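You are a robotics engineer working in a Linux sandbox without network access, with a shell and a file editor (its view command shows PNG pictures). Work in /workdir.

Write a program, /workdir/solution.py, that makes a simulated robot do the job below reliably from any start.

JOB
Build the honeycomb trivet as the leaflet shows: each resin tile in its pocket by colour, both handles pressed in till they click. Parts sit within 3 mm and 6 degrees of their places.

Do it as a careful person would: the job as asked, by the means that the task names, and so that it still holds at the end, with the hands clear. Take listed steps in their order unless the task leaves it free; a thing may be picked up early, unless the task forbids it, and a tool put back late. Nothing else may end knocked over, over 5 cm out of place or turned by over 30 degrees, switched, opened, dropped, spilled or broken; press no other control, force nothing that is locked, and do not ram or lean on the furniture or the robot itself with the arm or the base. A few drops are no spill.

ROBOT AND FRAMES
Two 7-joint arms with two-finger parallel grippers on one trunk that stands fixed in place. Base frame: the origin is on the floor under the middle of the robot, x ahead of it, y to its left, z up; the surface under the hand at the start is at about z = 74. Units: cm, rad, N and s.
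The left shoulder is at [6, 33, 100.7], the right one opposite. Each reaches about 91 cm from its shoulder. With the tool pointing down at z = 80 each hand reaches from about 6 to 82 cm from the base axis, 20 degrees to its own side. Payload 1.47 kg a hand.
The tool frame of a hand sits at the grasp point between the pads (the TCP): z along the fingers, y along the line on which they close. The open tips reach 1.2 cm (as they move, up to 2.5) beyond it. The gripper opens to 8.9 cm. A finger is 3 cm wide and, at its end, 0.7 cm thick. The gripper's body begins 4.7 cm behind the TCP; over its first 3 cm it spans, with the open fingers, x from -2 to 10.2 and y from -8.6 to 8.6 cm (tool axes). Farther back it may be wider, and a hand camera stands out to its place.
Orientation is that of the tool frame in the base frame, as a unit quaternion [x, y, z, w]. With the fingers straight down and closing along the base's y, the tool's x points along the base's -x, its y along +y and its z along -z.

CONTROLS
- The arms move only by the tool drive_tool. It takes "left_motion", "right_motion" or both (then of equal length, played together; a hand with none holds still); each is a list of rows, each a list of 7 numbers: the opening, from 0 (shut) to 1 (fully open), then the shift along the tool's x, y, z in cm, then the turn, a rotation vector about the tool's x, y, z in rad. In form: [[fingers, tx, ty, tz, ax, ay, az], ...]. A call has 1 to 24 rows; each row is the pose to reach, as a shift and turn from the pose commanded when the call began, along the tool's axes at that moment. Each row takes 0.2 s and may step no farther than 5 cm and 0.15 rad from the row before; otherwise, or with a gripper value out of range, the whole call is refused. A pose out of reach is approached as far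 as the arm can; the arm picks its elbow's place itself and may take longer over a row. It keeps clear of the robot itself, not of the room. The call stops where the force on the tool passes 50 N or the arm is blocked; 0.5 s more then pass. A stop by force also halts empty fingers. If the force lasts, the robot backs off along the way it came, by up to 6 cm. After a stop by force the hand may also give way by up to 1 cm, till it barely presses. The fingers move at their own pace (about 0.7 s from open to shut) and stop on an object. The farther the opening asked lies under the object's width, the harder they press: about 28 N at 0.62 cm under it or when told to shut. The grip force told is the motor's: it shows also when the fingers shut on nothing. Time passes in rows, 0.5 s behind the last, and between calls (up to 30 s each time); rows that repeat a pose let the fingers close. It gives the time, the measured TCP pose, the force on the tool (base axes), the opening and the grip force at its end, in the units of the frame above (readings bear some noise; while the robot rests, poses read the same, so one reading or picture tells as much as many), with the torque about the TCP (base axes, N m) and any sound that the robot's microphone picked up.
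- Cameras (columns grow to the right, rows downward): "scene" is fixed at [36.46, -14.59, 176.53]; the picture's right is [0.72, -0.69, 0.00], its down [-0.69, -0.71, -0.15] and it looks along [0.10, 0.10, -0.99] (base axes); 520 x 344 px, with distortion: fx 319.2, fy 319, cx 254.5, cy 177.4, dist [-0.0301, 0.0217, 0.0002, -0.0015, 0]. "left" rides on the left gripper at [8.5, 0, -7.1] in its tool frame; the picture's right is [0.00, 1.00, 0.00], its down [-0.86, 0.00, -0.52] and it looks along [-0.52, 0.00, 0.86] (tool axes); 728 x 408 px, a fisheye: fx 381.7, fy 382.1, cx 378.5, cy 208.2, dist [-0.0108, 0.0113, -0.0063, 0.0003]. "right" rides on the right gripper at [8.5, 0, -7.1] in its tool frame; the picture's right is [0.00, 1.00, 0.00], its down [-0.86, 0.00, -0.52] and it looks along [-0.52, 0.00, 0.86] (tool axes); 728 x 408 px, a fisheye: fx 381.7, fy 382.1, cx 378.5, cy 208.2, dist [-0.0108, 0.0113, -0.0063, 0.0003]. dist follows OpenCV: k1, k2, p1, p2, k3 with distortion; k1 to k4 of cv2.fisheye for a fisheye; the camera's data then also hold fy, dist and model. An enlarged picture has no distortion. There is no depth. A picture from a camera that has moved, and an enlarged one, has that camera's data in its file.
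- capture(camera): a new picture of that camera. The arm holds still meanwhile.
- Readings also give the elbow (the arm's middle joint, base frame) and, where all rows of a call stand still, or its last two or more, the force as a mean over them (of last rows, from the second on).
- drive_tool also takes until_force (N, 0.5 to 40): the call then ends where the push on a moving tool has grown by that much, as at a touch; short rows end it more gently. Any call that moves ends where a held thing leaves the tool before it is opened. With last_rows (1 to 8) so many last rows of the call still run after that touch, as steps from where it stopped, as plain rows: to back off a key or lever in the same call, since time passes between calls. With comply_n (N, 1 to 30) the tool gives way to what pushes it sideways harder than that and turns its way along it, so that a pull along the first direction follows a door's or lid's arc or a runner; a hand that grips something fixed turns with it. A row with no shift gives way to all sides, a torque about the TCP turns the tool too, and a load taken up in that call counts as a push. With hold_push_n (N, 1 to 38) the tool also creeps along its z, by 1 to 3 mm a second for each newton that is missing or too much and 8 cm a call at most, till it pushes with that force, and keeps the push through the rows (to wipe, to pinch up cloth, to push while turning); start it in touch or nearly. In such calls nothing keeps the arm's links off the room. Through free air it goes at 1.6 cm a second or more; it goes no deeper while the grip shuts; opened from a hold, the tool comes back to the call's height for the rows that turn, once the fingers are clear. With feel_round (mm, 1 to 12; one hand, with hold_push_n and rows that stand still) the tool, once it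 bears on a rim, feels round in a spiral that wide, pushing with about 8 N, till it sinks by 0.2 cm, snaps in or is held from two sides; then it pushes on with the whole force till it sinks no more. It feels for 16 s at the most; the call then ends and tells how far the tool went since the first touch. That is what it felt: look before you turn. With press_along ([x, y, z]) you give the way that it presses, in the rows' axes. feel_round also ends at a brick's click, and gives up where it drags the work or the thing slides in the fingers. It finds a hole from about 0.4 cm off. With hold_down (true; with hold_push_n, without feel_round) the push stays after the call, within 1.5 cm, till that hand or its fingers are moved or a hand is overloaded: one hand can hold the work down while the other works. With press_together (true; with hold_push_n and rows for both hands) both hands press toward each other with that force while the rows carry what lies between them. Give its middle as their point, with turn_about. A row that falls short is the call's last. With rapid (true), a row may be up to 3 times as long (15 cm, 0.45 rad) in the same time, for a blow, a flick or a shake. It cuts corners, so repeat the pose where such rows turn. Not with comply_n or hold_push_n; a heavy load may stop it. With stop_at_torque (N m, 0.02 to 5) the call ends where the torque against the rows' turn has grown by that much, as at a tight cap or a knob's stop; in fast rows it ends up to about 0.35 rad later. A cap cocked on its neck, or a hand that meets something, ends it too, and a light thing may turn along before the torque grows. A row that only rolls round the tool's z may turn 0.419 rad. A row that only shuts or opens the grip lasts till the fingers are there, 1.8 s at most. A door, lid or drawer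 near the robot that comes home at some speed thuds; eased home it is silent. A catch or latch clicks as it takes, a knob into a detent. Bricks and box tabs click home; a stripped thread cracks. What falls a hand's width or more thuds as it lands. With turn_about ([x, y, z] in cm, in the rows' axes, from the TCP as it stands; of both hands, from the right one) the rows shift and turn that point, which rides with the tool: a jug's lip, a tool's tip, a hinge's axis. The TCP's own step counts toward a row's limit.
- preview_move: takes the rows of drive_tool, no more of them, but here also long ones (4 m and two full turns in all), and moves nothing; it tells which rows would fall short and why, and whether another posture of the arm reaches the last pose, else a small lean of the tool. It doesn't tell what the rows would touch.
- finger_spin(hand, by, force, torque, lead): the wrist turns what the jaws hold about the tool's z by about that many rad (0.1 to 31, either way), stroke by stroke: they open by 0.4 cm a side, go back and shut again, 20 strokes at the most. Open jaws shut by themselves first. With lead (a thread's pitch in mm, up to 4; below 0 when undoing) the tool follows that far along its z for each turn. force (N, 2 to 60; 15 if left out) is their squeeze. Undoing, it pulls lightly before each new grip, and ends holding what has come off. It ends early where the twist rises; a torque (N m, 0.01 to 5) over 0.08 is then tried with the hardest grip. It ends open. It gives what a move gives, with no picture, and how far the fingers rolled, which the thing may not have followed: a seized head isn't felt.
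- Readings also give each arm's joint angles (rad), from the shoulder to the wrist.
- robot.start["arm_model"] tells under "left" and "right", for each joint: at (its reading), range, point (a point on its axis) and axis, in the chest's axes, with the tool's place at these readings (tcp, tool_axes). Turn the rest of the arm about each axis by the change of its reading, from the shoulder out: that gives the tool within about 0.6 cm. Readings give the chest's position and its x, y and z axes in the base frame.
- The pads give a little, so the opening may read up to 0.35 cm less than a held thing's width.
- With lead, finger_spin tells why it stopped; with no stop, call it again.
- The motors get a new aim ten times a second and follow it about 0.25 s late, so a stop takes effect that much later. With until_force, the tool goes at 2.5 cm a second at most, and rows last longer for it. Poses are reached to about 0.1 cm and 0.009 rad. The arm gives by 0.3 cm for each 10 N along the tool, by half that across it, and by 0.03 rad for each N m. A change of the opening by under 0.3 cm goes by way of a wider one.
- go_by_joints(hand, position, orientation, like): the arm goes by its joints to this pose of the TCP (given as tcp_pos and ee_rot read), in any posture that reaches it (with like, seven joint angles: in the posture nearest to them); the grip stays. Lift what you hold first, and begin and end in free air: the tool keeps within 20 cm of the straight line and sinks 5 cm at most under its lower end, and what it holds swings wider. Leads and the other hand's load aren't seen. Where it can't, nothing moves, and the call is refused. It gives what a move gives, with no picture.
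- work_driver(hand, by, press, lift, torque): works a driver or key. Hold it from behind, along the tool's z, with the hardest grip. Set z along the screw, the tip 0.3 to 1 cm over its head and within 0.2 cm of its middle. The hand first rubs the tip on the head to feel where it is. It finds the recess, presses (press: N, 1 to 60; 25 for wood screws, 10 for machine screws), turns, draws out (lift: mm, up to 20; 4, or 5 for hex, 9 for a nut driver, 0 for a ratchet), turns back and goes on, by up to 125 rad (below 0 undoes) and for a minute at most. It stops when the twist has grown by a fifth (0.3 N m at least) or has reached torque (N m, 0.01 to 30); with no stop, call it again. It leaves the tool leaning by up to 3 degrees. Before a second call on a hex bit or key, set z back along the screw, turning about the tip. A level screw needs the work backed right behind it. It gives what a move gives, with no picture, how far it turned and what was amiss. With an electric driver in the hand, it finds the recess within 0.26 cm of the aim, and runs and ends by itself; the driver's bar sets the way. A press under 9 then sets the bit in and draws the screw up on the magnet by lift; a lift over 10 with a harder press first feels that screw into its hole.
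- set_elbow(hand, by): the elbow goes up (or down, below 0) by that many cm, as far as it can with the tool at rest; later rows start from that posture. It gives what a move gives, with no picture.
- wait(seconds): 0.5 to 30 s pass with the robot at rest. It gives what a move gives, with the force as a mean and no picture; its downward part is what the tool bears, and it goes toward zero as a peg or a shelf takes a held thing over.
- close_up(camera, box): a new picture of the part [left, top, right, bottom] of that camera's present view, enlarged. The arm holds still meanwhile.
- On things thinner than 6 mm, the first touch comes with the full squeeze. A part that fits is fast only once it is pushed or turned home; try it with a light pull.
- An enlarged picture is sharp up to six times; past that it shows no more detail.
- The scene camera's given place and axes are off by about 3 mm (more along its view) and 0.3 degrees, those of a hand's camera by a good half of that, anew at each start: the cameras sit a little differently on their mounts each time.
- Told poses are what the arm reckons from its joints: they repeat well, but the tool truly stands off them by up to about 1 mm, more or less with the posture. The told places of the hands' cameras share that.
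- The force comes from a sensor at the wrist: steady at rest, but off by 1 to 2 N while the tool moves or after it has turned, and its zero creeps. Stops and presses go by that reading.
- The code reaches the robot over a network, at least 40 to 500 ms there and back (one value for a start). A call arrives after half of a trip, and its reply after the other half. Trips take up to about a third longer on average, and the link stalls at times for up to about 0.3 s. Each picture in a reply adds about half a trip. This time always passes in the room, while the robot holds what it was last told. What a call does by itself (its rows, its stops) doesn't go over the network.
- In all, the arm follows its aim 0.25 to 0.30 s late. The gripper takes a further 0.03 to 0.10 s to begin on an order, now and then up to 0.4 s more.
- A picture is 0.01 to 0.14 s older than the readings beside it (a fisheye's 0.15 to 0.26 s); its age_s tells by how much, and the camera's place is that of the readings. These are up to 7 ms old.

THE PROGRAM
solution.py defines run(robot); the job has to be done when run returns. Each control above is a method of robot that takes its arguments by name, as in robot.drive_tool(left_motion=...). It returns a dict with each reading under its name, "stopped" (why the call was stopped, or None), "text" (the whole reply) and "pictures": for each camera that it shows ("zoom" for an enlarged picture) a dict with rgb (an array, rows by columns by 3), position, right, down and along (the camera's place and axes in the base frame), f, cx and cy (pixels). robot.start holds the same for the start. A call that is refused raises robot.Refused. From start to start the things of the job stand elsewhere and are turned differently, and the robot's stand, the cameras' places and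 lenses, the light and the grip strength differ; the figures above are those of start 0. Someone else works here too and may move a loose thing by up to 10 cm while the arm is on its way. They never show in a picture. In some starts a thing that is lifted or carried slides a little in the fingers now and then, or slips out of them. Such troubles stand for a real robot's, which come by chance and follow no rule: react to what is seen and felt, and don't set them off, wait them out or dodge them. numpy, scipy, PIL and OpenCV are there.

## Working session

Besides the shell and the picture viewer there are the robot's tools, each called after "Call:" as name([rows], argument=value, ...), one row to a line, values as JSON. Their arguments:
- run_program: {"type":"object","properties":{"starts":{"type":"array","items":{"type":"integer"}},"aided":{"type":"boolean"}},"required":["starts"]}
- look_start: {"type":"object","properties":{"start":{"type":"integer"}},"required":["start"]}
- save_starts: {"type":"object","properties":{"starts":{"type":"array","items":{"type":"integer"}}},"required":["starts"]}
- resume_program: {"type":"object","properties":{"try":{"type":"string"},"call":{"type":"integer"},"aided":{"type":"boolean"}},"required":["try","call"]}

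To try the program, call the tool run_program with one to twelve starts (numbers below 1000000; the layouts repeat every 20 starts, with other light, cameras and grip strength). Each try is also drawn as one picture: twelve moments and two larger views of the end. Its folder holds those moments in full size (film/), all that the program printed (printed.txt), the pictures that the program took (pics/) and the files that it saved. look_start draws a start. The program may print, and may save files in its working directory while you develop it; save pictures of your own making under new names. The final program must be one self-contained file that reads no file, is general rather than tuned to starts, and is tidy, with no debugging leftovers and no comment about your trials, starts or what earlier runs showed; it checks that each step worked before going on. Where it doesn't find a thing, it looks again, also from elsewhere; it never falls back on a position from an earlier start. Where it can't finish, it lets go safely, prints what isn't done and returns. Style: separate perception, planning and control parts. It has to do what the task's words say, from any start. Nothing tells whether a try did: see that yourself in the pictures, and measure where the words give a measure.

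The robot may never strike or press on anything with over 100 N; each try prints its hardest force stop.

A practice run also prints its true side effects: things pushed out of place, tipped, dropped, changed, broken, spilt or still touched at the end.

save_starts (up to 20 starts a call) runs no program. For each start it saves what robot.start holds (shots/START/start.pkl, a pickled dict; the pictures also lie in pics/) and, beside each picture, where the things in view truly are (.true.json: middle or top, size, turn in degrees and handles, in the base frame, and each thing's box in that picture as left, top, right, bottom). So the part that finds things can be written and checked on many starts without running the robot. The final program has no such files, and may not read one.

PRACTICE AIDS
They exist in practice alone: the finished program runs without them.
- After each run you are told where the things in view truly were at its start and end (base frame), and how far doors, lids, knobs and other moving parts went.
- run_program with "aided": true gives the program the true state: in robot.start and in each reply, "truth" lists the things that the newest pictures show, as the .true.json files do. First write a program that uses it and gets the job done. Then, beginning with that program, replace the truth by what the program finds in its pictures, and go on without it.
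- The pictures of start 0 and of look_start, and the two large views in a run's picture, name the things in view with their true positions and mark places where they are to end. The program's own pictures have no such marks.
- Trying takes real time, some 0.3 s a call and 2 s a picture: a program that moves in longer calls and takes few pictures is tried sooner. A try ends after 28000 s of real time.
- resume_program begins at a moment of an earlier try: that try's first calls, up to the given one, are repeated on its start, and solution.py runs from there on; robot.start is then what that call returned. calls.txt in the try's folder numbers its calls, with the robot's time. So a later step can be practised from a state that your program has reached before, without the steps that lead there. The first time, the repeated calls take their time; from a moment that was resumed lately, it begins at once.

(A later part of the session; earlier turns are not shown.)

```bash
cd /workdir; cat src/e_plan.py src/f_control.py
```

```text
# =============================================================================
# Planning
# =============================================================================

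APPROACH = 4.5      # height from which a part or a seat is approached
LONGEST_STRETCH = 64.0
BOARDS_HEIGHT = 1.8     # of the parts' boards with their racks


@dataclass(frozen=True)
class Reach:
    """What one arm can get to. The sign is 1 for the left arm and -1 for the right one."""
    sign: int

    @property
    def shoulder(self):
        return np.array([6.0, 33.0 * self.sign, 100.7])

    @property
    def rest(self):
        """A pose that is out of the other arm's way."""
        return pose((42, 54 * self.sign, 106), tool_rotation(1.4 * self.sign))

    def azimuth(self, point):
        x, y, _ = point - self.shoulder
        return math.atan2(y, x)

    @staticmethod
    def wrist(tool):
        return transform(tool, (0, 0, -24.7))

    def stretch(self, tool):
        """Distance from the shoulder to the end of the forearm."""
        wrist = self.wrist(tool) - self.shoulder
        along = wrist @ tool[:3, 2]
        return math.hypot(along, np.linalg.norm(wrist - along * tool[:3, 2]) - 7.6)

    def middle_yaw(self, tool):
        """The yaw at which the last joint stands in the middle of its one turn."""
        return self.azimuth(self.wrist(tool)) + math.pi

    def twist(self, tool):
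        return wrap(swing_and_yaw(tool[:3, :3])[1] - self.middle_yaw(tool))

    def strain(self, tool):
        """A cost that grows toward the arm's limits and is infinite beyond them."""
        stretch, twist, wrist = self.stretch(tool), abs(self.twist(tool)), self.wrist(tool)
        if (not 21 < stretch < LONGEST_STRETCH or twist > math.pi - 0.3
                or tool[2, 2] > -0.6 or wrist[0] < 27 or wrist[1] * self.sign < -22):
            return math.inf
        return (0.08 * max(stretch - 60, 0) ** 2 + 0.1 * max(28 - stretch, 0)
                + 4 * max(twist - 2.35, 0))

    def viewpoint(self, mount, target, away, ahead, aside, twist):
        """A tool pose whose camera sees the target from so far away, at two angles off its z."""
        ray = unit(np.array([-math.sin(ahead), math.tan(aside), math.cos(ahead)]))
        azimuth = self.azimuth(target)
        outward = np.array([math.sin(azimuth), -math.cos(azimuth), 0.0])
        for swing in np.arange(0, 0.9, 0.04):
            rotation = turn(*outward * swing) @ tool_rotation(azimuth + self.sign * twist)
            tool = pose(target - rotation @ (ray * away + mount[:3, 3]), rotation)
            if self.stretch(tool) < LONGEST_STRETCH - 1.5:
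                break
        return tool


# ---- Keeping clear of things -------------------------------------------------

@lru_cache(maxsize=None)
def hand_points(opening):
    """Points all over the fingers, densest on their tips, and points over the rest of the hand."""
    dense = np.vstack([lattice(piece, 0.35) for piece in finger_boxes(opening)])
    fingers = [dense[dense[:, 2] > tip_reach(opening) - 1.5]]
    fingers += [lattice(piece, 1.0) for piece in finger_boxes(opening)]
    return np.vstack(fingers), np.vstack([lattice(piece, 1.5) for piece in body_boxes(opening)])


def hand_blocks(tool, opening):
    return [transform(tool, piece) for piece in finger_boxes(opening) + body_boxes(opening)]


class Clutter:
    """Distances to the things that aren't part of the job, each taken as reaching the table."""

    GRID = Grid((16, 104), (-70, 74), 0.5)
    LEVELS = np.arange(TABLE_Z, TABLE_Z + 32, 0.5, dtype=np.float32)

    def __init__(self, points):
        def depth(mask):
            return np.minimum(self.GRID.cell * cv2.distanceTransform(
                mask.astype(np.uint8), cv2.DIST_L2, 5), 99)

        heights = np.zeros(self.GRID.shape, np.float32)
        np.maximum.at(heights, self.GRID.cells(points), points[:, 2])
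        beside = np.array([depth(heights < z) for z in self.LEVELS]) ** 2
        self.field = np.empty_like(beside)
        for level, z in enumerate(self.LEVELS):
            over = (z - self.LEVELS[:level + 1, None, None]) ** 2
            inside = np.minimum(depth(heights >= z), np.maximum(heights + 0.25 - z, 0))
            self.field[level] = np.sqrt((beside[:level + 1] + over).min(0)) - inside

    def gap(self, points):
        level = np.searchsorted(self.LEVELS[:-1], points[:, 2] - 0.25)
        return self.field[(level, *self.GRID.cells(points))].min()


class Room(Solids):
    """What a move has to keep clear of: clutter, blocks, and poses where a hand snagged."""

    def __init__(self, clutter, blocks, snags=()):
        super().__init__(blocks)
        self.clutter, self.snags = clutter, snags

    def risk(self, tool, opening):
        """A cost for bringing the hand down to this pose; infinite where it can't get there."""
        fingers, body = (transform(tool, points) for points in hand_points(round(opening, 1)))
        near, far = (min(self.gap(points + way_out(tool) * height) for height in (0, 1.5))
                     for points in (fingers, body))
        far = min(far, body[:, 2].min() - TABLE_Z - BOARDS_HEIGHT)
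        if near < 0.05 or far < 0.4:
            return math.inf
        snagged = sum(distance(snag, tool) < 2.2 and snag[:3, 2] @ tool[:3, 2] > 0.965
                      and abs(snag[:3, 1] @ tool[:3, 1]) > 0.95 for snag in self.snags)
        return (2 * max(0.5 - near, 0) + max(1.5 - far, 0) + 3 * snagged
                + 0.25 * max(2.2 - self.clutter.gap(np.vstack([fingers, body])), 0) ** 2)

    def is_clear(self, points):
        return self.gap(points) > 1.2 and self.clutter.gap(points) > 1.5

    def vacant(self, spots):
        """Those of the spots on the table that have room round them."""
        disc = np.vstack([ring(6.0, 16), ring(3.0, 8), ring(0.0, 1)])
        return [spot for spot in spots if self.is_clear(spot + disc)]


def way_out(tool):
    """The most upward direction in the plane of the pads."""
    return unit(UP - tool[:3, 1] * tool[2, 1])


def above(tool, height=APPROACH):
    return shifted(tool, way_out(tool) * height)


def glide(reach, start, end, step, twist=None):
    """Even steps between two tool poses, turning the way that the last joint allows."""
    (swing0, yaw0), (swing1, _) = swing_and_yaw(start[:3, :3]), swing_and_yaw(end[:3, :3])
    near = reach.middle_yaw(start) + (reach.twist(start) if twist is None else twist)
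    yaw0, yaw1 = near + wrap(yaw0 - near), reach.middle_yaw(end) + reach.twist(end)
    angle = abs(yaw1 - yaw0) + np.linalg.norm(swing1 - swing0)
    count = max(1, math.ceil(max(distance(start, end) / step, angle / 0.14)))
    states = np.linspace([*start[:3, 3], *swing0, yaw0], [*end[:3, 3], *swing1, yaw1], count + 1)
    return [pose(state[:3], turn(*state[3:6]) @ tool_rotation(state[6])) for state in states[1:]]


def route(reach, room, start, end, points):
    """Waypoints that carry these tool-frame points over everything, as low as will do."""
    def passes(tool):
        cloud = transform(tool, points)
        return cloud[:, 2].min() > TABLE_Z + BOARDS_HEIGHT + 1 and room.is_clear(cloud)

    for height in itertools.count(min(start[2, 3], end[2, 3]), 1.5):
        first, last = (shifted(tool, UP * max(height - tool[2, 3], 0)) for tool in (start, end))
        if height > TABLE_Z + 20 or all(map(passes, glide(reach, first, last, 2.0))):
            break
    return [first] * (distance(start, first) > 0) + [last] * (distance(last, end) > 0) + [end]


# ---- Choosing a grip ---------------------------------------------------------

DEEP_GRIP, SHALLOW_GRIP, BAR_GRIP = 1.05, 0.55, 1.2
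LEANS = (0.0, 0.15, -0.15, 0.3, -0.3, 0.42, -0.42, 0.54, -0.54, 0.66, -0.66)
RELEASE_SLACK = 0.6


@dataclass
class Grip:
    tool: np.ndarray        # the tool's pose in the part's frame
    width: float
    slack: float            # how much wider the fingers are as they come down
    cost: float
    drop: float = 0.0       # the part is let go so far above its seat


def pinch(rotation, lean, width, point):
    """A leaning tool pose whose finger tips, or their lower corners, reach down to a point."""
    share = np.clip(lean / 0.5, -1, 1)
    tip = (0.7 * FINGER_HALF * -share, 0, tip_reach(width))
    overhang = (FINGER_HALF - abs(tip[0])) * abs(math.sin(lean))
    return pose(point - rotation[:, 2] * overhang, rotation @ turn(y=lean)) @ inverse(pose(tip))


def tile_grips():
    """Across two flats. No finger fits between seated tiles, so there the rim alone is held."""
    for lean, slack in itertools.product(LEANS, (1.6, 0.8)):
        for depth, cost, drop in ((DEEP_GRIP, 0.0, 0.0), (SHALLOW_GRIP, 2.0, SHALLOW_GRIP + 0.08)):
            tool = pinch(tool_rotation(math.pi / 2), lean, TILE_ACROSS, -UP * depth)
            cost += (1 + cost) * abs(lean) + 0.4 * (slack < 1)
            yield Grip(tool, TILE_ACROSS, slack, cost, drop)


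def bar_grips():
    """Across the bar's width, from its top."""
    for lean, x in itertools.product(LEANS, (0.0, 1.4, -1.4, 2.4, -2.4)):
        for depth, slack, cost in ((BAR_GRIP, 1.6, 0.0), (BAR_GRIP - 0.3, 0.9, 0.3)):
            point = np.array([x, 0, -depth - 1.2 * abs(lean)])
            yield Grip(pinch(tool_rotation(0), lean, BAR_WIDTH, point), BAR_WIDTH, slack,
                       cost + 1.5 * abs(lean) + 0.4 * abs(x))


def leg_grips():
    """On a leg of a fallen handle; a lean keeps the tips off what the pegs touch."""
    for x, camera, lean in itertools.product((-LEG_X, LEG_X), (1, -1), (0.42, 0.25, 0.0)):
        rotation = turn(x=-math.pi / 2) @ tool_rotation(-camera * math.pi / 2, camera * lean)
        corner = (-camera * FINGER_HALF, 0, tip_reach(2 * LEG_RADIUS))
        point = (x, -0.55, -BAR_HEIGHT - 0.22 - 1.35 * math.tan(lean))
        tool = pose(point, rotation) @ inverse(pose(corner))
        yield Grip(tool, 2 * LEG_RADIUS, 1.4, 2.1 - 5 * lean)


def lifting_grips():
    """All that will lift a fallen handle: also a leg from its peg, or the bar between the legs."""
    yield from leg_grips()
    for x, camera, lean in itertools.product((-LEG_X, LEG_X), (1, -1), (0.6, 0.9, 1.2)):
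        rotation = turn(x=-math.pi / 2) @ tool_rotation(-camera * math.pi / 2, -camera * lean)
        point = (x, 0, -BAR_HEIGHT - 0.22 - BAR_WIDTH / 2 / math.tan(lean))
        tool = pose(point, rotation) @ pose(-UP * tip_reach(2 * LEG_RADIUS))
        yield Grip(tool, 2 * LEG_RADIUS, 1.4, 0.5)
    for yaw, lean in itertools.product((0, math.pi), LEANS):
        tool = pinch(turn(x=-math.pi / 2) @ tool_rotation(yaw), lean, BAR_HEIGHT,
                     np.array([0, -0.55, -BAR_HEIGHT / 2]))
        yield Grip(tool, BAR_HEIGHT, 1.2, 0.3 + 2 * abs(lean))


def grips_for(part, frame):
    return tile_grips() if part.is_tile else leg_grips() if part.has_fallen(frame) else bar_grips()


def best_frame(reach, room, frames, grip, slack, lift=0.0):
    """Of several poses of a part, the one where this grip is easiest: (cost, pose)."""
    best = math.inf, None
    for frame in frames:
        tool = shifted(frame @ grip.tool, UP * lift)
        cost = max(reach.strain(tool), reach.strain(above(tool)))
        if cost < best[0]:
            cost += room.risk(tool, grip.width + slack)
        if cost < best[0]:
            best = cost, frame
    return best


@dataclass
class Move:
    """One arm takes a part at its source pose and brings it to its goal pose."""
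    reach: Reach
    grip: Grip
    source: np.ndarray
    goal: np.ndarray
    cost: float


def plan_move(reaches, room, part, frame, goals, room_at_source=None, grips=None):
    """The easiest way to bring a part to one of the goals, or None."""
    def choices(frames):
        """Their likenesses in which the pads stay above a board or the table under the part."""
        pads = transform(grip.tool, np.vstack(finger_boxes(grip.width)[::3]))
        return [like for one in frames for like in part.likenesses(one)
                if transform(like, pads)[:, 2].min()
                > min(part.lowest(like) + 0.1, TABLE_Z + BOARDS_HEIGHT)]

    best, lowest = None, math.inf
    grips = sorted(grips or grips_for(part, frame), key=lambda grip: grip.cost)
    for grip, reach in itertools.product(grips, reaches):
        if grip.cost >= lowest:
            break
        taking, source = best_frame(reach, room_at_source or room, choices([frame]), grip,
                                    grip.slack)
        if grip.cost + taking < lowest:
            placing, goal = best_frame(reach, room, choices(goals), grip, RELEASE_SLACK, grip.drop)
            if grip.cost + taking + placing < lowest:
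                lowest = grip.cost + taking + placing
                best = Move(reach, grip, source, goal, lowest)
    return best


def plan_landing(reach, room, part, grip, goal, frame):
    """For a part in the hand: the likeness of its goal to go to, and the height to let go at."""
    likes = sorted(part.likenesses(goal), key=lambda like: abs(like - frame)[:3, :3].sum())
    for drop in (0.0, 0.4, 0.5, 0.6, 0.7, 0.8, 1.0, 1.2) if part.is_tile else (0.0,):
        for choice in (likes[:1], likes[1:]):
            _, best = best_frame(reach, room, choice, grip, RELEASE_SLACK, drop)
            if best is not None:
                return best, drop
    return None, 0.0


def plan_handover(reaches, room, part, frame, goals):
    """Two moves that stand a lying handle up: one hand holds it out, the other takes its bar."""
    plans = []
    for (giver, taker), yaw in itertools.product(itertools.permutations(reaches), (0.0, 0.4, -0.4)):
        meeting = pose((46, 0, TABLE_Z + 12), turn(z=yaw) @ turn(x=0.56 * giver.sign))
        giving = plan_move([giver], room, part, frame, [meeting])
        if giving:
            hand = hand_blocks(giving.goal @ giving.grip.tool, giving.grip.width + RELEASE_SLACK)
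            by_giver = Room(room.clutter, hand, room.snags)
            taking = plan_move([taker], room, part, meeting, goals, by_giver)
            if taking:
                plans.append((giving.cost + taking.cost + abs(yaw), giving, taking))
    return min(plans, key=lambda plan: plan[0])[1:] if plans else None


def plan_relay(reaches, room, part, frame, spots):
    """A move to a free place, for a part that can't be brought to its seat from where it is.

    A fallen handle is laid on its side, or so near to that that it rolls there.
    """
    rolls, grips = (0,), None
    if part.has_fallen(frame):
        rolls, grips = (math.pi / 2, 2.15), list(lifting_grips())
    poses = [pose(rotation=turn(z=yaw) @ turn(x=roll))
             for roll in rolls for yaw in np.arange(4) * math.pi / 2]
    for spot in room.vacant(spots)[:24:3]:
        goals = [shifted(goal, spot - UP * part.lowest(goal)) for goal in poses]
        move = plan_move(reaches, room, part, frame, goals, grips=grips)
        if move:
            return move
    return None


def plan_press(reaches, room, point):
    """An arm and a pose that set the shut finger tips on a point: (reach, pose)."""
    frames = [pose(point, turn(z=yaw)) for yaw in np.arange(12) * SIXTH / 2]
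    options = []
    for reach, lean in itertools.product(reaches, (0.0, 0.3, -0.3, 0.5, -0.5)):
        corner = (-FINGER_HALF * np.sign(lean), 0, tip_reach(0))
        grip = Grip(pose(rotation=tool_rotation(0, lean)) @ inverse(pose(corner)), 0, 0, abs(lean))
        cost, frame = best_frame(reach, room, frames, grip, 0.0, 0.2)
        if frame is not None:
            options.append((cost + 2 * grip.cost, reach, frame @ grip.tool))
    return min(options, key=lambda option: option[0])[1:] if options else None


def plan_topple(reaches, room, frame):
    """A stroke of the shut finger tips that tips a tile off its edge: (reach, start, end)."""
    corners = transform(frame, TILE_BLOCK)
    top = np.array([*corners.mean(0)[:2], corners[:, 2].max() - 1.0])
    across = unit(frame[:3, 2] * (1, 1, 0))
    for way in sorted((across, -across), key=lambda way: -room.clutter.gap(corners + 4 * way)):
        press = plan_press(reaches, room, top - 3.5 * way)
        if press:
            return *press, shifted(press[1], 4.5 * way)
    return None


# =============================================================================
# Control
# =============================================================================

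class Setback(Exception):
    """A step didn't work; the job looks again and goes on from what it finds."""


class FellShort(Setback):
    """The arm didn't get to a pose in its present posture."""


class Rig:
    """The robot's calls. Every reply brings both arms' readings up to date."""

    def __init__(self, robot):
        self.robot = robot
        self.sounds = ""
        self.arms = [Arm(self, "left", Reach(1)), Arm(self, "right", Reach(-1))]

    def call(self, name, **arguments):
        try:
            reply = getattr(self.robot, name)(**arguments)
        except self.robot.Refused as refusal:
            raise Setback(f"{name} was refused: {refusal}") from refusal
        for arm in self.arms:
            arm.read(reply)
        self.sounds += str(reply.get("heard") or "")
        DEBUG("  ~", name, reply.get("heard"), reply["stopped"]) if reply.get("heard") or (reply["stopped"] and "until_force" not in arguments) else 0
        return reply

    @property
    def clicked(self):
        """Whether a catch was heard to take, and not to pop open again."""
        return self.sounds.rfind("snap") > self.sounds.rfind("pop")


class Arm:
    """One arm with its hand and its camera."""

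    ROWS = 22
    POSTURE = [-0.5, -0.1, 0.0, 1.8, 0.0, 1.4, -2.2]    # elbow up, upper arm untwisted

    def __init__(self, rig, side, reach):
        self.rig, self.side, self.reach = rig, side, reach
        self.read(rig.robot.start)
        self.asked = self.opening
        self.aim, self.readings = self.tool, 1
        self.still, self.posed = True, False
        self.correction, self.cast = np.eye(4), None
        self.lens = View(rig.robot.start["pictures"][side])
        self.mount = inverse(self.tool) @ self.lens.told

    def read(self, reply):
        if f"{self.side}_tcp_pos" in reply:
            self.tool = pose(reply[f"{self.side}_tcp_pos"],
                             Rotation.from_quat(reply[f"{self.side}_ee_rot"]).as_matrix())
            self.opening = reply[f"{self.side}_opening"]
            self.joints = reply[f"{self.side}_joint angles"]
            self.twist = self.joints[6] * self.reach.sign

    def drive(self, tools, **options):
        """Plays poses as rows. Those count from the commanded pose, which is kept track of."""
        rows = [[min(self.asked / FULL_OPENING, 1.0), *difference(self.aim, tool).tolist()]
                for tool in tools]
        reply = self.rig.call("drive_tool", **{f"{self.side}_motion": rows}, **options)
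        self.aim, self.still = tools[-1], False
        if reply["stopped"]:
            self.aim, self.readings = self.tool, 0
        return reply

    def move(self, *waypoints, step=4.8):
        """Moves through free air and checks that the tool got there."""
        waypoints = list(waypoints)
        while waypoints:
            tools = []
            while waypoints and len(tools) < self.ROWS:
                start, twist = (tools[-1], None) if tools else (self.aim, self.twist)
                tools += glide(self.reach, start, waypoints[0], step, twist)
                if len(tools) <= self.ROWS:
                    waypoints.pop(0)
            tools = tools[:self.ROWS]
            stopped = self.drive(tools + tools[-1:] * 2)["stopped"]
            miss = difference(self.aim, self.tool)
            size = max(np.linalg.norm(miss[:3]), 20 * np.linalg.norm(miss[3:]))
            self.readings = min(self.readings + 1, 3) if size < 0.4 else 1
            self.aim = nudged(self.aim, miss / self.readings)
            if stopped:
                raise Setback(stopped.split(";")[0])
            if size > 1.5:
                self.posed = False
                raise FellShort(f"the {self.side} hand fell short")

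    def settle(self, tool, tolerance):
        """Moves to a pose near by; each move lands a little differently, so it tries again."""
        for _ in range(5):
            self.move(tool, step=2.0)
            miss = transform(self.tool, (0, 0, 4)) - transform(tool, (0, 0, 4))
            if np.linalg.norm(miss * (1, 1, 0.5)) < tolerance:
                break

    def feel(self, tool, force, step=0.15):
        """Creeps toward a pose, but no farther than to a touch with this force."""
        step = max(step, distance(self.aim, tool) / self.ROWS)
        return self.drive(glide(self.reach, self.aim, tool, step), until_force=force)

    def work_in(self, force):
        """Pushes down and feels round until what is held sinks or snaps in."""
        self.drive([self.aim] * 3, hold_push_n=force, feel_round=3,
                   press_along=(-self.tool[2, :3]).tolist())
        self.aim, self.readings = self.tool, 0

    def rise(self):
        self.move(above(self.aim), step=1.5)

    def fingers(self, opening):
        self.asked = float(np.clip(opening, 0, FULL_OPENING))
        self.drive([self.aim] * 2)

    @property
    def holds(self):
        return self.opening > self.asked + 0.35

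    def wound_up(self, limit):
        """Whether the upper arm has twisted so far, as it does bit by bit over many moves."""
        return not self.posed or abs(self.joints[2]) > limit

    def untwist(self):
        """At its resting place, takes up the posture from which the whole table is reached."""
        rest, self.posed = self.reach.rest, True
        self.rig.call("go_by_joints", hand=self.side, like=self.POSTURE,
                      position=rest[:3, 3].tolist(),
                      orientation=Rotation.from_matrix(rest[:3, :3]).as_quat().tolist())
        self.aim, self.readings = self.tool, 1

    def view(self, picture):
        hand = hand_blocks(self.tool, self.opening)[:10]
        if self.cast is None:
            self.cast = colour_cast(View(picture, hand))
        return View(picture, hand, self.correction, self.cast)

    def come_to_rest(self):
        if not self.still:
            self.rig.call("wait", seconds=0.6)
            self.still = True

    def capture(self):
        self.come_to_rest()
        return self.view(self.rig.call("capture", camera=self.side)["pictures"][self.side])

    def zoom(self, point, radius):
        """An enlarged picture of a ball round a point."""
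        self.come_to_rest()
        self.lens.frame = self.tool @ self.mount
        half = min(radius * self.lens.scale(point), self.lens.size[1] / 2 - 1)
        middle = np.clip(self.lens.project(point), half, self.lens.size - half)
        corner = (middle - half).astype(int)
        frame = [*corner.tolist(), *(corner + int(2 * half)).tolist()]
        return self.view(self.rig.call("close_up", camera=self.side, box=frame)["pictures"]["zoom"])
```

```bash
cd /workdir; sed -n 1,300p src/g_job.py
```

```text
# =============================================================================
# The job
# =============================================================================

# Stations from which an arm pictures its half of the table: x, y, z, yaw and lean.
# The second round is for what the first one didn't show.
SURVEYS = (((53, 38, 108, 0.6, 0.1), (67, 27, 104, 0.35, 0.05), (61, 9, 105, 0.1, 0.05),
            (50, 20, 108, 0.2, 0.1), (40, 7, 110, 0.0, 0.15), (39, 30, 110, 0.5, 0.15)),
           ((43, 50, 108, 1.0, 0.2), (60, 44, 106, 0.8, 0.0), (64, 16, 103, 1.3, 0.0),
            (57, -2, 104, 0.9, 0.0), (44, 2, 108, 0.9, 0.1), (38, 18, 108, 0.3, 0.3)))
TWISTS = (0.8, 2.0)     # of the hand for a close look, and for another one from a new side
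REACHES = (Reach(1), Reach(-1))
TRIES = 12              # steps and setbacks for each part
SEARCHES = 4            # in a row that don't find the base
FLUSH = 0.3             # a tile that is felt to stand higher than this isn't in its pocket


@dataclass(eq=False)
class Item:
    """A part of the kit and what is known of it."""
    part: Part
    frame: np.ndarray = None    # None while it isn't found
    unsure: bool = False        # it may have left that place
    seat: np.ndarray = None     # its place on the base, once it is at it
    home: bool = False          # a tile was felt to lie in its pocket, a handle has clicked
    stuck: bool = False         # it hangs on its pocket's rim in spite of pressing
    tries: int = 0

    def forget(self):
        self.frame, self.unsure, self.seat, self.home = None, False, None, False


class Bench:
    """What is known of the table, and the looking that keeps it up to date."""

    def __init__(self, rig):
        self.arms = rig.arms
        self.items = [Item(part) for part in (*TILES.values(), WALNUT, WALNUT)]
        self.base = None
        self.clutter = Clutter(np.zeros((0, 3)))
        self.spots = []
        self.snags = []         # tool poses that something unseen kept a hand from
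        self.calibrated = False
        self.stale = True       # the whole table has to be looked at
        self.searches = 0       # for the base, since it was last found

    def blocks(self, without=None):
        return [block for item in self.items if item is not without and item.frame is not None
                for block in item.part.solid(item.frame)]

    def hiding_twins(self, part, views):
        """The views without the parts of this kind that are accounted for."""
        twins = [block for item in self.items if item.part is part and item.frame is not None
                 for block in part.solid(item.frame)]
        return [view.covered(twins, 0.4) if twins else view for view in views]

    def room(self, without=None):
        base = [] if self.base is None else [transform(self.base, BASE.blocks[0])]
        return Room(self.clutter, self.blocks(without) + base, self.snags)

    def trivet(self):
        """The base up to its pockets' floors, with the parts that are home."""
        return Solids([transform(self.base, BASE.blocks[0]) - UP * POCKET_DEPTH] + [
            block for item in self.items if item.home for block in item.part.solid(item.frame)])

    def seats(self, item):
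        """The places on the base that are open to an item, the one that suits it best first."""
        if item.part.is_tile:
            return [TILE_SEATS[item.part.paint]]
        twin, = (other for other in self.items if other.part is item.part and other is not item)

        def detour(seat):
            goal = self.base @ seat
            saved = 0 if twin.frame is None else distance(goal, twin.frame)
            return distance(goal, item.frame) - saved

        return sorted((seat for seat in HANDLE_SEATS if seat is not twin.seat), key=detour)

    def seat_under(self, item, radius):
        return next((seat for seat in self.seats(item)
                     if np.linalg.norm((self.base @ seat - item.frame)[:2, 3]) < radius), None)

    def set_base(self, frame):
        for item in self.items:
            if item.seat is not None:
                item.frame = frame @ inverse(self.base) @ item.frame
        self.base = frame

    # ---- Getting about ----

    def arm(self, reach):
        """An arm in a good posture, with the other one out of its way."""
        other, arm = sorted(self.arms, key=lambda arm: arm.reach == reach)
        self.park(other)
        if arm.wound_up(1.2):
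            self.park(arm)
        return arm

    def arm_near(self, frame):
        return self.arm(Reach(1 if frame[1, 3] > 0 else -1))

    def park(self, arm):
        if distance(arm.tool, arm.reach.rest) > 3:
            self.travel(arm, arm.reach.rest)
        if arm.wound_up(0.5):
            arm.untwist()

    def travel(self, arm, tool, held=None):
        """Takes a hand over everything to a pose, if need be by way of a better posture."""
        def go(end):
            arm.move(*route(arm.reach, self.room(held), arm.aim, end, points))

        points = np.vstack(hand_points(round(max(arm.opening, arm.asked), 1)))[::3]
        if held:
            load = lattice(np.vstack(held.part.model.blocks), 1.0)
            points = np.vstack([points, transform(inverse(arm.tool) @ held.frame, load)])
        with carrying(arm, held):
            try:
                go(tool)
            except FellShort:
                DEBUG(" short", arm.side, arm.joints)
                go(arm.reach.rest)
                arm.untwist()
                go(tool)

    def look(self, arm, frame, radius, *viewpoint):
        """An enlarged picture from a viewpoint, taken between the open fingers."""
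        arm.asked = FULL_OPENING
        self.travel(arm, arm.reach.viewpoint(arm.mount, frame[:3, 3], *viewpoint))
        return arm.zoom(frame[:3, 3], radius)

    # ---- Finding things ----

    def survey(self, stations):
        views = []
        for reach in REACHES:
            arm = self.arm(reach)
            arm.asked = 0.45
            for x, y, z, yaw, lean in stations:
                rotation = tool_rotation(yaw * reach.sign, lean)
                self.travel(arm, pose((x, y * reach.sign, z), rotation))
                views.append(arm.capture())
        return views

    def take_stock(self):
        """Finds the base, the clutter and every part whose place isn't known."""
        self.searches += 1
        for stations, twist in zip(SURVEYS, TWISTS):
            views = self.survey(stations)
            KEEP("survey", views=views)
            if stations is SURVEYS[0]:
                self.clutter = Clutter(np.vstack([basket_points(views), tall_things(views)]))
                self.spots = bare_spots(views)
            self.stale = not self.find_base(views)
            if not self.stale:
                self.searches = 0
                if self.find_parts(views, twist):
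                    break
        if self.stale:
            raise Setback("the base wasn't found")

    def find_base(self, views):
        if not self.calibrated:
            self.base = spot_base(views)
            self.calibrated = all(self.calibrate(self.arm(reach)) for reach in REACHES[::-1])
            return self.calibrated
        if self.inspect(self.arm_near(self.base)):
            return True
        frame = spot_base(views)
        backward = abs(wrap(heading(frame) - heading(self.base))) > math.pi / 2
        self.set_base(nudged(frame, (0, 0, 0, 0, 0, math.pi * backward)))
        return self.inspect(self.arm_near(self.base))

    def calibrate(self, arm):
        views = [self.look(arm, self.base, 16, away, 0.4, aside * arm.reach.sign, twist)
                 for away, aside, twist in ((31, 0.1, 0.6), (30, 0, 2.6), (26, -0.42, 1.0))]
        result = calibrate(views, self.base)
        KEEP("cal", views=views, base=self.base)
        if result:
            arm.correction, base = result
            for view in views:
                view.frame = view.told @ arm.correction
            self.base = orient_base(views, base)
        DEBUG("base", bool(result), self.base[:3, 3], math.degrees(heading(self.base)))
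        return bool(result)

    def find_parts(self, views, twist):
        """Follows up the likeliest places of the missing parts; tells whether all were found."""
        for item in self.items:
            if (item.frame is not None and item.seat is None
                    and np.percentile(item.part.paint_shares(item.frame, views), 70) < 0.5):
                item.forget()
        lost = [item for item in self.items if item.frame is None]
        places = {part.name: spot_part(part, self.hiding_twins(part, views), self.base)
                  for part in {item.part.name: item.part for item in lost}.values()}
        for _ in range(4):
            leads = [(item, places[item.part.name].pop(0)) for item in lost
                     if item.frame is None and places[item.part.name]]
            for item, rough in sorted(leads, key=lambda lead: -lead[1][1, 3]):
                self.examine(item, rough, twist)
        return all(item.frame is not None for item in lost)

    def examine(self, item, rough, twist=TWISTS[0], margin=0.0):
        """Looks for an item from close by, and notes where it is, if it is there."""
        part, arm = item.part, self.arm_near(rough)
        radius = (7 if part.is_tile else 9) + margin
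        views = [self.look(arm, rough, radius, 26 + margin, 0.38, aside, twist)
                 for aside in (-0.35, 0.35)]
        item.forget()
        frame = locate_part(part, rough, self.hiding_twins(part, views), self.trivet())
        KEEP("exam", views=views, part=part.name, rough=rough, frame=frame)
        others = [other.frame for other in self.items if other.frame is not None]
        if frame is not None and all(distance(other, frame) > 1.2 for other in others):
            item.frame = frame
            item.seat = self.seat_under(item, 0.6) if tilt(frame) < 0.3 else None

    def verify(self, item):
        """Looks for an item where it was last."""
        rough = shifted(item.frame, UP * min(TABLE_Z + 1.5 - item.part.lowest(item.frame), 0))
        item.seat = self.seat_under(item, 2.0)
        if item.seat is not None:
            self.inspect(self.arm_near(self.base))
        if item.unsure:
            twist = TWISTS[item.tries % 2]
            self.examine(item, rough, twist, margin=5.0)
            if item.frame is not None and distance(item.frame, rough) > 4:
                self.examine(item, item.frame, twist)

    def track_base(self, views):
        frame = follow_base(self.base, [view.covered(self.blocks()) for view in views])
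        if frame is None:
            self.stale = True
        else:
            self.set_base(frame)
        return frame is not None

    def inspect(self, arm):
        """Pictures the trivet and checks what is on it; tells whether the base was there."""
        views = [self.look(arm, self.base, 15, 31, 0.42, aside, 0.8) for aside in (-0.3, 0.3)]
        KEEP("check", views=views, base=self.base, seats=[(i.part.name, i.seat) for i in self.items if i.seat is not None], blocks=self.blocks())
        if not self.track_base(views):
            return False
        for view in views:      # so that places count from the base as each picture shows it
            seen = fit(BASE, self.base, [view.covered(self.blocks())], STEADY, (0.2, 0.1, 0.1))
            view.frame = self.base @ inverse(seen.frame) @ view.frame
        for item in (item for item in self.items if item.seat is not None):
            goal = self.base @ item.seat
            if (looks_seated(item.part, goal, views, 0.5 if item.home else 0.66)
                    and (item.home or right_colour(item.part, goal, views))):
                item.frame, item.unsure = goal, False
            else:
                item.home, item.unsure = False, True
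        return True


@contextmanager
def carrying(arm, item):
    """Lets an item's pose follow the hand, however the moves end."""
    start = arm.tool
    try:
        yield
    finally:
        if item:
            item.frame = arm.tool @ inverse(start) @ item.frame


class Job:
    """Puts the parts in, in the leaflet's order, and checks each step."""

    def __init__(self, robot):
        self.rig = Rig(robot)
        self.bench = Bench(self.rig)
        self.held = {}          # arm: item

    # ---- Taking and letting go ----

    def grasp(self, arm, item, move, cover=()):
        """From just above a part: looks once more, goes down and shuts the fingers."""
        part, grip = item.part, move.grip
        item.unsure = True
        view = arm.zoom(move.source[:3, 3], 7).covered(cover)
        frame = follow_part(part, move.source, [view], doubt=3.0 if cover else 1.0)
        KEEP("pre", views=[view], part=part.name, guess=move.source, frame=frame, blocks=self.bench.blocks(item))
        if frame is None:
            raise Setback(f"the {part.name} isn't where it was")
        tool = frame @ grip.tool
        arm.settle(above(tool, 2.0), 0.15)
        arm.feel(tool, 5, 0.3)
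        if distance(arm.tool, tool) > 0.4:
            DEBUG(" snag", difference(tool, arm.tool))
            self.bench.snags.append(tool)
            raise Setback(f"something is in the way beside the {part.name}")
        arm.fingers(grip.width - 0.8)
        DEBUG(" grip", arm.opening, difference(tool, arm.tool)[:3])
        if abs(arm.opening - grip.width) > 0.4:
            raise Setback(f"the fingers missed the {part.name}")
        item.frame, item.seat, self.held[arm] = frame, None, item
```

```bash
cd /workdir; sed -n 301,600p src/g_job.py; cat w/debug.py; ls w
```

```text
    def take(self, item, move):
        arm = self.bench.arm(move.reach)
        DEBUG(">", item.part.name, arm.side, "lean", math.pi - tilt(move.source @ move.grip.tool), move.grip.drop, move.cost)
        arm.asked = move.grip.width + move.grip.slack
        self.bench.travel(arm, above(move.source @ move.grip.tool))
        self.grasp(arm, item, move)
        with carrying(arm, item):
            arm.rise()
        return arm

    def let_go(self, arm, slack=RELEASE_SLACK):
        arm.fingers(arm.opening + slack)
        self.held.pop(arm, None)
        arm.rise()

    def check_hold(self, arm, item):
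        """Measures how a part sits in the fingers now; gives the picture."""
        if not arm.holds:
            raise Setback(f"the {item.part.name} has left the fingers")
        view = arm.zoom(item.frame[:3, 3], 7)
        frame = locate_held(item.part, item.frame, arm.tool, [view])
        KEEP("held", views=[view], part=item.part.name, guess=item.frame, frame=frame, tool=arm.tool)
        if frame is None:
            raise Setback(f"the {item.part.name} isn't in the fingers as it should be")
        item.frame = frame
        return view

    def set_down(self, arm, item, spots):
        """Lowers a held part onto the first of the spots that the arm can reach."""
        foot = np.array([*item.frame[:2, 3], item.part.lowest(item.frame)])
        for tool in (shifted(arm.tool, spot - foot + 2 * UP) for spot in spots):
            if arm.reach.strain(tool) < math.inf:
                self.bench.travel(arm, tool, item)
                break
        with carrying(arm, item):
            arm.feel(shifted(arm.aim, UP * (TABLE_Z - 0.3 - item.part.lowest(item.frame))), 4, 0.25)
        self.let_go(arm, 1.2)

    def hand_over(self, item, giving, taking):
        """Passes a lying handle from one hand to the other, which gets it by the bar."""
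        taker = self.bench.arm(taking.reach)
        giver = self.take(item, giving)
        self.bench.travel(giver, giving.goal @ giving.grip.tool, item)
        self.check_hold(giver, item)
        with carrying(giver, item):
            giver.move(giving.goal @ inverse(item.frame) @ giver.tool)
        aside = np.array([0.0, 14.0 * taker.reach.sign, 0.0])
        ready = above(taking.source @ taking.grip.tool)
        taker.asked = taking.grip.width + taking.grip.slack
        taker.move(shifted(ready, aside + 8 * UP), ready)
        self.grasp(taker, item, taking, hand_blocks(giver.tool, giver.opening)[:6])
        giver.fingers(giver.opening + RELEASE_SLACK)
        del self.held[giver]
        back = nudged(giver.aim, (0, 0, -APPROACH, 0, 0, 0))
        giver.move(back, step=1.5)
        giver.move(shifted(back, 8 * UP - aside), giver.reach.rest)
        return taker

    def free_hands(self):
        """Puts down what is still held, and takes the fingers up from between things."""
        arms = sorted(self.rig.arms, key=lambda arm: arm in self.held)
        for arm, other in (arms, arms[::-1]):
            item = self.held.get(arm)
            if item and arm.holds and other not in self.held:
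                self.bench.park(other)
                self.set_down(arm, item, self.bench.room(item).vacant(self.bench.spots))
            elif item or arm.tool[2, 3] < TABLE_Z + 16:
                self.let_go(arm)

    # ---- Putting a part in ----

    def bring(self, arm, item, seat):
        """Carries a part over its seat and measures both.

        Gives the tool pose that seats it, and the height above that at which to let go.
        """
        bench = self.bench
        for looks in range(4):
            grip = Grip(inverse(item.frame) @ arm.tool, arm.opening, RELEASE_SLACK, 0.0)
            goal, drop = plan_landing(arm.reach, bench.room(item), item.part, grip,
                                      bench.base @ seat, item.frame)
            if goal is None:
                break
            tool = goal @ grip.tool
            if looks and (abs(difference(above(tool), arm.tool)) < (1, 1, 1, 0.1, 0.1, 0.1)).all():
                return tool, drop
            bench.travel(arm, above(tool), item)
            if not bench.track_base([self.check_hold(arm, item), arm.capture()]):
                raise Setback("the base isn't where it was")
        raise Setback(f"the {item.part.name} can't be seated the way it is held")

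    def lower_tile(self, arm, tool, drop):
        """Lowers a tile till it touches or has to be let go; tells whether the pocket took it."""
        arm.feel(above(tool, drop or -0.3), 4)
        DEBUG(" in", difference(tool, arm.tool), drop)
        return arm.tool[2, 3] - tool[2, 3] < max(drop + 0.25, POCKET_DEPTH - TILE_BEVEL)

    def click_handle(self, arm, tool):
        """Presses a handle in, feeling for the holes if need be; tells whether it clicked."""
        self.rig.sounds = ""
        touched = arm.feel(above(tool, -0.35), 4)["stopped"]
        DEBUG(" touch", difference(tool, arm.tool), bool(touched))
        if not (touched or self.rig.clicked):
            raise Setback("the handle's pegs met nothing")
        for force in (9, 13):
            if arm.holds and not self.rig.clicked:
                arm.work_in(force)
                DEBUG(" in", difference(tool, arm.tool))
        return self.rig.clicked

    def put_in(self, arm, item, seat):
        for _ in range(3):
            tool, drop = self.bring(arm, item, seat)
            with carrying(arm, item):
                arm.move(above(tool, 2.6))
                arm.settle(above(tool, max(1.1, drop + 0.2)), 0.07)
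                if (self.lower_tile(arm, tool, drop) if item.part.is_tile
                        else self.click_handle(arm, tool)):
                    break
                arm.rise()
        else:
            raise Setback(f"the {item.part.name} wouldn't go in")
        if not arm.holds:
            raise Setback(f"the {item.part.name} has left the fingers")
        item.seat = seat
        self.let_go(arm)
        item.home = not item.part.is_tile and self.rig.clicked
        self.bench.inspect(arm)

    def ready_tips(self, reach, tool):
        """Brings shut fingers to just above a pose."""
        arm = self.bench.arm(reach)
        arm.asked = 0.0
        self.bench.travel(arm, above(tool))
        arm.settle(above(tool, 1.2), 0.15)
        return arm

    def press_tile(self, item):
        """Feels whether a tile lies on its pocket's floor, and slides it off the rim if not."""
        def excess():
            return arm.tool[2, 3] - tool[2, 3]

        goal = self.bench.base @ item.seat
        arms = sorted(self.rig.arms, key=lambda arm: distance(arm.tool, goal))
        plan = plan_press([arm.reach for arm in arms], self.bench.room(item),
                          (*item.frame[:2, 3], goal[2, 3]))
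        if not plan:
            raise Setback(f"no hand gets at the {item.part.name}")
        arm, tool = self.ready_tips(*plan), plan[1]
        arm.feel(above(tool, -0.3), 4)
        DEBUG(" press", difference(tool, arm.tool), difference(goal, item.frame))
        doubtful = excess() > FLUSH or distance(item.frame, goal) > 0.15 or tilt(item.frame) > 0.05
        if doubtful and excess() > FLUSH / 2:
            askew = wrap(heading(item.frame) - heading(goal), SIXTH)
            slide = pose((*goal[:2, 3], -0.15), turn(z=-askew)) @ pose((*-item.frame[:2, 3], 0))
            arm.drive(glide(arm.reach, arm.aim, slide @ arm.aim, 0.08))
            arm.feel(shifted(arm.aim, -0.8 * UP), 6)
            DEBUG(" slid", difference(tool, arm.tool))
        if doubtful and excess() > FLUSH / 2:
            arm.work_in(6)
            DEBUG(" worked", difference(tool, arm.tool))
        on_floor = -2 * FLUSH < excess() <= FLUSH
        arm.rise()
        item.home, item.stuck = on_floor, not on_floor
        if not on_floor:
            self.bench.examine(item, goal)
        elif doubtful:
            self.bench.inspect(arm)

    def topple(self, item):
        plan = plan_topple(REACHES, self.bench.room(), item.frame)
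        if not plan:
            raise Setback(f"no hand gets at the {item.part.name}")
        reach, start, end = plan
        arm = self.ready_tips(reach, start)
        item.unsure = True
        arm.feel(start, 4, 0.3)
        arm.feel(end, 5, 0.3)

    def install(self, item):
        """Takes a part to its seat, or else to a place from which it can be taken there."""
        bench = self.bench
        scene = REACHES, bench.room(item), item.part, item.frame
        for seat in bench.seats(item):
            if item.part.has_fallen(item.frame):
                moves = plan_handover(*scene, [bench.base @ seat])
                arm = moves and self.hand_over(item, *moves)
            else:
                move = plan_move(*scene, [bench.base @ seat])
                arm = move and self.take(item, move)
            if arm:
                return self.put_in(arm, item, seat)
        move = plan_relay(*scene, bench.spots)
        if not move:
            bench.stale = item.unsure = True
            raise Setback(f"no hand gets at the {item.part.name}")
        arm = self.take(item, move)
        bench.travel(arm, shifted(move.goal @ move.grip.tool, 2 * UP), item)
        return self.set_down(arm, item, [])

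    # ---- The whole ----

    def next_item(self):
        """Tiles in the leaflet's order, then the handles; of those, one that has fallen first."""
        def rank(item):
            fallen = item.frame is not None and item.part.has_fallen(item.frame)
            return not item.part.is_tile, not fallen

        return min((item for item in self.bench.items if not item.home and item.tries < TRIES),
                   key=rank, default=None)

    def advance(self, item):
        """Looks at what is in doubt, and takes the step that an item needs next."""
        bench = self.bench
        self.free_hands()
        if bench.stale:
            bench.take_stock()
        for other in bench.items:
            if other.unsure:
                bench.verify(other)
        if item.frame is None:
            bench.take_stock()
        if item.frame is None:
            item.tries += 3
            raise Setback(f"the {item.part.name} wasn't found")
        if item.part.is_on_edge(item.frame):
            self.topple(item)
        elif item.part.is_tile and item.seat is not None and not item.stuck:
            self.press_tile(item)
        else:
            item.stuck = False
            self.install(item)

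    def attempt(self, step, *arguments):
        try:
            step(*arguments)
        except (Setback, ArithmeticError, ValueError, cv2.error) as setback:
            print(f"Setback: {setback}.")

    def build(self):
        for arm in self.rig.arms:
            self.attempt(self.bench.park, arm)
        while self.bench.searches < SEARCHES and (item := self.next_item()):
            item.tries += 1
            self.attempt(self.advance, item)

    def finish(self):
        self.attempt(self.free_hands)
        for arm in self.rig.arms:
            self.attempt(self.bench.park, arm)
        missing = [item.part.name for item in self.bench.items if not item.home]
        print(f"Not in place: {', '.join(missing)}." if missing else "The trivet is built.")


def run(robot):
    job = Job(robot)
    try:
        job.build()
    finally:
        job.finish()


import pickle
np.set_printoptions(precision=2, suppress=True, linewidth=200)
_count = itertools.count()
def _short(a):
    if isinstance(a, (float, np.floating)): return round(float(a), 2)
    if isinstance(a, tuple): return ' '.join(str(_short(b)) for b in a)
    return a
import builtins
def DEBUG(*a): builtins.print(*map(_short, a), file=open('debug.txt', 'a'))
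def print(*a): builtins.print(*a); DEBUG(*a)
def SOUND(r):
    return [l for l in r['text'].split('\n') if not l.startswith(('t:', 'left_', 'right_', 'chest', 'left j', 'right j', 'stops so', 'stopped in'))], [k for k in r if 'sound' in k or 'heard' in k]
def KEEP(tag, **k):
    for key in k:
        if key.startswith('views'):
            k[key] = [dict(rgb=cv2.imencode('.png', v.rgb)[1], size=v.size, cast=v.cast, told=v.told, frame=v.frame, focal=v.focal, centre=v.centre, fisheye=v.fisheye, hidden=cv2.imencode('.png', v.hidden.astype(np.uint8))[1]) for v in k[key]]
    pickle.dump(k, open(f'k{next(_count):03d}_{tag}.pkl', 'wb'))
a.out
b.out
base.py
col.pkl
col.py
col2.py
collect.py
debug.py
dev.py
ed.py
h.png
ld.py
m.png
m1.py
m22.png
m43.png
mont.py
probe30.py
probe31.py
scene0.png
scene12.png
scene18.png
scene6.png
sol_014.py
t1.py
t10.py
t11.py
t12.py
t13.py
t14.py
t15.py
t16.py
t17.py
t18.py
t19.py
t2.out
t2.py
t20.py
t21.py
t22.py
t23.py
t24.py
t25.py
t26.py
t27.py
t28.py
t29.py
t3.out
t3.py
t30.py
t31.py
t32.py
t33.py
t34.py
t3b.py
t4.py
t5.py
t6.py
t7.py
t8.py
t9.py
tr.py
x1.py
```

```bash
cd /workdir; cat w/mont.py w/ld.py; head -5 runs/022_start3377/calls.txt | cut -c1-200; awk '{print}' runs/022_start3377/calls.txt | cut -c1-130 | sed -n '385,530p'
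```

```text
import sys,cv2,numpy as np
def mont(ims,cols,out,w=None):
    ims=[cv2.imread(i) if isinstance(i,str) else i for i in ims]
    if w: ims=[cv2.resize(i,(w,int(i.shape[0]*w/i.shape[1])),interpolation=cv2.INTER_AREA) for i in ims]
    W=max(i.shape[1] for i in ims); rows=[]
    for k in range(0,len(ims),cols):
        g=ims[k:k+cols]; H=max(i.shape[0] for i in g); r=np.zeros((H,W*cols,3),np.uint8)
        for j,i in enumerate(g): r[:i.shape[0],j*W:j*W+i.shape[1]]=i
        rows.append(r)
    cv2.imwrite(out,np.vstack(rows))
if __name__=='__main__':
    mont(sys.argv[3:],int(sys.argv[1]),'/workdir/w/m.png',int(sys.argv[2]))
import pickle,cv2,glob,numpy as np
def load(s):
    f=sorted(glob.glob(f'/workdir/runs/*_start{s}/log.pkl'))[0] if isinstance(s,int) else s
    log=pickle.load(open(f,'rb'))
    for l in log: l['pic']['rgb']=cv2.imdecode(l['pic']['rgb'],1)
    return log
1 3.2 s drive_tool
2 4.8 s go_by_joints
3 8.1 s drive_tool
4 10.4 s go_by_joints
5 12.9 s drive_tool
385 696.9 s drive_tool
386 698.1 s wait
387 698.3 s close_up
388 700.4 s drive_tool
389 701.7 s wait
390 701.8 s close_up
391 710.1 s drive_tool
392 714.2 s drive_tool
393 715.7 s drive_tool
394 717.4 s drive_tool
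395 721.2 s drive_tool
396 722.5 s drive_tool
397 724.2 s drive_tool
398 728.1 s drive_tool
399 731.5 s drive_tool
400 732.8 s wait
401 732.9 s close_up
402 735.1 s drive_tool
403 736.4 s wait
404 736.6 s close_up
405 742.6 s drive_tool
406 743.9 s wait
407 744.1 s close_up
408 746.1 s drive_tool
409 747.4 s wait
410 747.6 s close_up
411 754.5 s drive_tool
412 756.1 s drive_tool
413 757.6 s drive_tool
414 761.5 s drive_tool
415 762.8 s drive_tool
416 764.5 s drive_tool
417 766.4 s drive_tool
418 767.7 s wait
419 767.9 s close_up
420 770.1 s drive_tool
421 771.4 s wait
422 771.6 s close_up
423 777.7 s drive_tool
424 779.0 s wait
425 779.1 s close_up
426 781.2 s drive_tool
427 782.5 s wait
428 782.6 s close_up
429 788.9 s drive_tool
430 790.5 s drive_tool
431 792.0 s drive_tool
432 794.4 s drive_tool
433 795.7 s drive_tool
434 797.5 s drive_tool
435 799.6 s drive_tool
436 800.9 s wait
437 801.1 s close_up
438 803.5 s drive_tool
439 804.7 s wait
440 804.9 s close_up
441 812.6 s drive_tool
442 813.9 s wait
443 814.0 s capture
444 816.1 s drive_tool
445 817.3 s wait
446 817.5 s capture
447 819.6 s drive_tool
448 820.8 s wait
449 821.0 s capture
450 823.0 s drive_tool
451 824.3 s wait
452 824.5 s capture
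453 826.5 s drive_tool
454 827.8 s wait
455 828.0 s capture
456 830.2 s drive_tool
457 831.5 s wait
458 831.6 s capture
459 834.5 s drive_tool
460 838.1 s go_by_joints
461 840.6 s drive_tool
462 841.9 s wait
463 842.1 s capture
464 844.1 s drive_tool
465 845.4 s wait
466 845.6 s capture
467 847.6 s drive_tool
468 848.9 s wait
469 849.0 s capture
470 851.1 s drive_tool
471 852.4 s wait
472 852.5 s capture
473 854.6 s drive_tool
474 855.9 s wait
475 856.0 s capture
476 858.3 s drive_tool
477 859.5 s wait
478 859.7 s capture
479 870.7 s drive_tool
480 872.0 s wait
481 872.2 s close_up
482 874.2 s drive_tool
483 875.5 s wait
484 875.8 s close_up
485 879.9 s drive_tool
486 883.0 s drive_tool
487 884.3 s wait
488 884.5 s close_up
489 886.5 s drive_tool
490 887.8 s wait
491 888.0 s close_up
492 894.1 s drive_tool
493 895.6 s drive_tool
494 897.4 s drive_tool
495 899.9 s drive_tool
496 901.2 s drive_tool
497 902.9 s drive_tool
498 904.9 s drive_tool
499 906.1 s wait
500 906.3 s close_up
501 908.5 s drive_tool
502 909.8 s wait
503 910.0 s close_up
504 916.0 s drive_tool
505 917.5 s drive_tool
506 919.2 s drive_tool
507 921.5 s drive_tool
508 922.8 s drive_tool
509 924.5 s drive_tool
510 926.8 s drive_tool
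511 928.1 s wait
512 928.3 s close_up
513 930.5 s drive_tool
514 931.8 s wait
515 932.0 s close_up
516 940.0 s drive_tool
517 941.3 s wait
518 941.5 s capture
519 943.7 s drive_tool
520 945.0 s wait
521 945.1 s capture
522 947.2 s drive_tool
523 948.4 s wait
524 948.6 s capture
525 950.6 s drive_tool
526 951.9 s wait
527 952.1 s capture
528 954.1 s drive_tool
529 955.4 s wait
530 955.6 s capture
```

```bash
cd /workdir; ls runs/022_start3377/pics | grep png | tr '\n' ' '
```

```text
000_left.png 000_right.png 000_scene.png 009_left.png 012_left.png 016_left.png 019_left.png 023_left.png 026_left.png 032_right.png 035_right.png 039_right.png 042_right.png 046_right.png 049_right.png 054_zoom.png 058_zoom.png 062_zoom.png 067_zoom.png 071_zoom.png 075_zoom.png 079_zoom.png 082_zoom.png 086_zoom.png 089_zoom.png 093_zoom.png 096_zoom.png 100_zoom.png 103_zoom.png 107_zoom.png 110_zoom.png 115_zoom.png 118_zoom.png 122_zoom.png 125_zoom.png 129_zoom.png 132_zoom.png 135_zoom.png 139_zoom.png 144_zoom.png 151_zoom.png 153_left.png 162_zoom.png 165_zoom.png 175_zoom.png 183_zoom.png 184_left.png 193_zoom.png 196_zoom.png 207_zoom.png 215_zoom.png 216_right.png 229_zoom.png 232_zoom.png 246_zoom.png 253_zoom.png 254_left.png 263_zoom.png 266_zoom.png 277_zoom.png 285_zoom.png 286_right.png 296_zoom.png 299_zoom.png 313_zoom.png 319_zoom.png 323_zoom.png 328_zoom.png 331_zoom.png 336_zoom.png 343_zoom.png 344_right.png 352_zoom.png 356_zoom.png 369_zoom.png 380_zoom.png 383_zoom.png 388_left.png 391_left.png 394_left.png 397_left.png 400_left.png 403_left.png 407_right.png 410_right.png 414_right.png 417_right.png 420_right.png 423_right.png 426_zoom.png 429_zoom.png 434_zoom.png 437_zoom.png 448_zoom.png 452_zoom.png 455_zoom.png 458_zoom.png 467_zoom.png 470_zoom.png 474_zoom.png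 477_zoom.png 486_zoom.png 489_zoom.png 492_left.png 495_left.png 499_left.png 502_left.png 505_left.png 508_left.png 513_right.png 516_right.png 519_right.png 522_right.png 525_right.png 528_right.png 532_zoom.png 535_zoom.png 539_zoom.png 542_zoom.png 551_zoom.png 554_zoom.png 564_zoom.png 567_zoom.png 570_left.png 573_left.png 576_left.png 579_left.png 582_left.png 585_left.png 590_right.png 593_right.png 596_right.png 599_right.png 602_right.png 605_right.png 608_zoom.png 611_zoom.png 615_zoom.png 618_zoom.png 623_zoom.png 626_zoom.png 630_left.png 633_left.png 636_left.png 639_left.png 642_left.png 645_left.png 649_right.png 652_right.png 655_right.png 659_right.png 662_right.png 665_right.png 668_zoom.png 671_zoom.png 676_zoom.png 679_zoom.png 683_zoom.png 686_zoom.png 691_left.png 694_left.png 697_left.png 700_left.png 703_left.png 706_left.png 710_right.png 713_right.png 716_right.png 719_right.png 722_right.png 725_right.png 728_zoom.png 731_zoom.png 736_zoom.png 739_zoom.png 743_zoom.png 746_zoom.png 750_left.png 753_left.png 756_left.png 759_left.png 762_left.png 765_left.png 769_right.png 773_right.png 776_right.png 779_right.png 782_right.png 785_right.png 788_zoom.png 791_zoom.png 795_zoom.png 798_zoom.png 802_zoom.png 805_zoom.png 809_zoom.png 817_zoom.png 818_left.png 827_zoom.png 830_zoom.png 834_zoom.png 841_zoom.png 842_right.png 853_zoom.png 856_zoom.png 
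```

```bash
cd /workdir; P=runs/022_start3377/pics; python w/mont.py 6 260 $(for n in 313 319 323 328 331 336 343 352 356 369 380 383 426 429 434 437 448 452 455 458 467 470 474 477 486 489 532 535 539 542 551 554 564 567 608 611 615 618 623 626 668 671; do echo $P/${n}_zoom.png; done)
```

```text
(no output)
```

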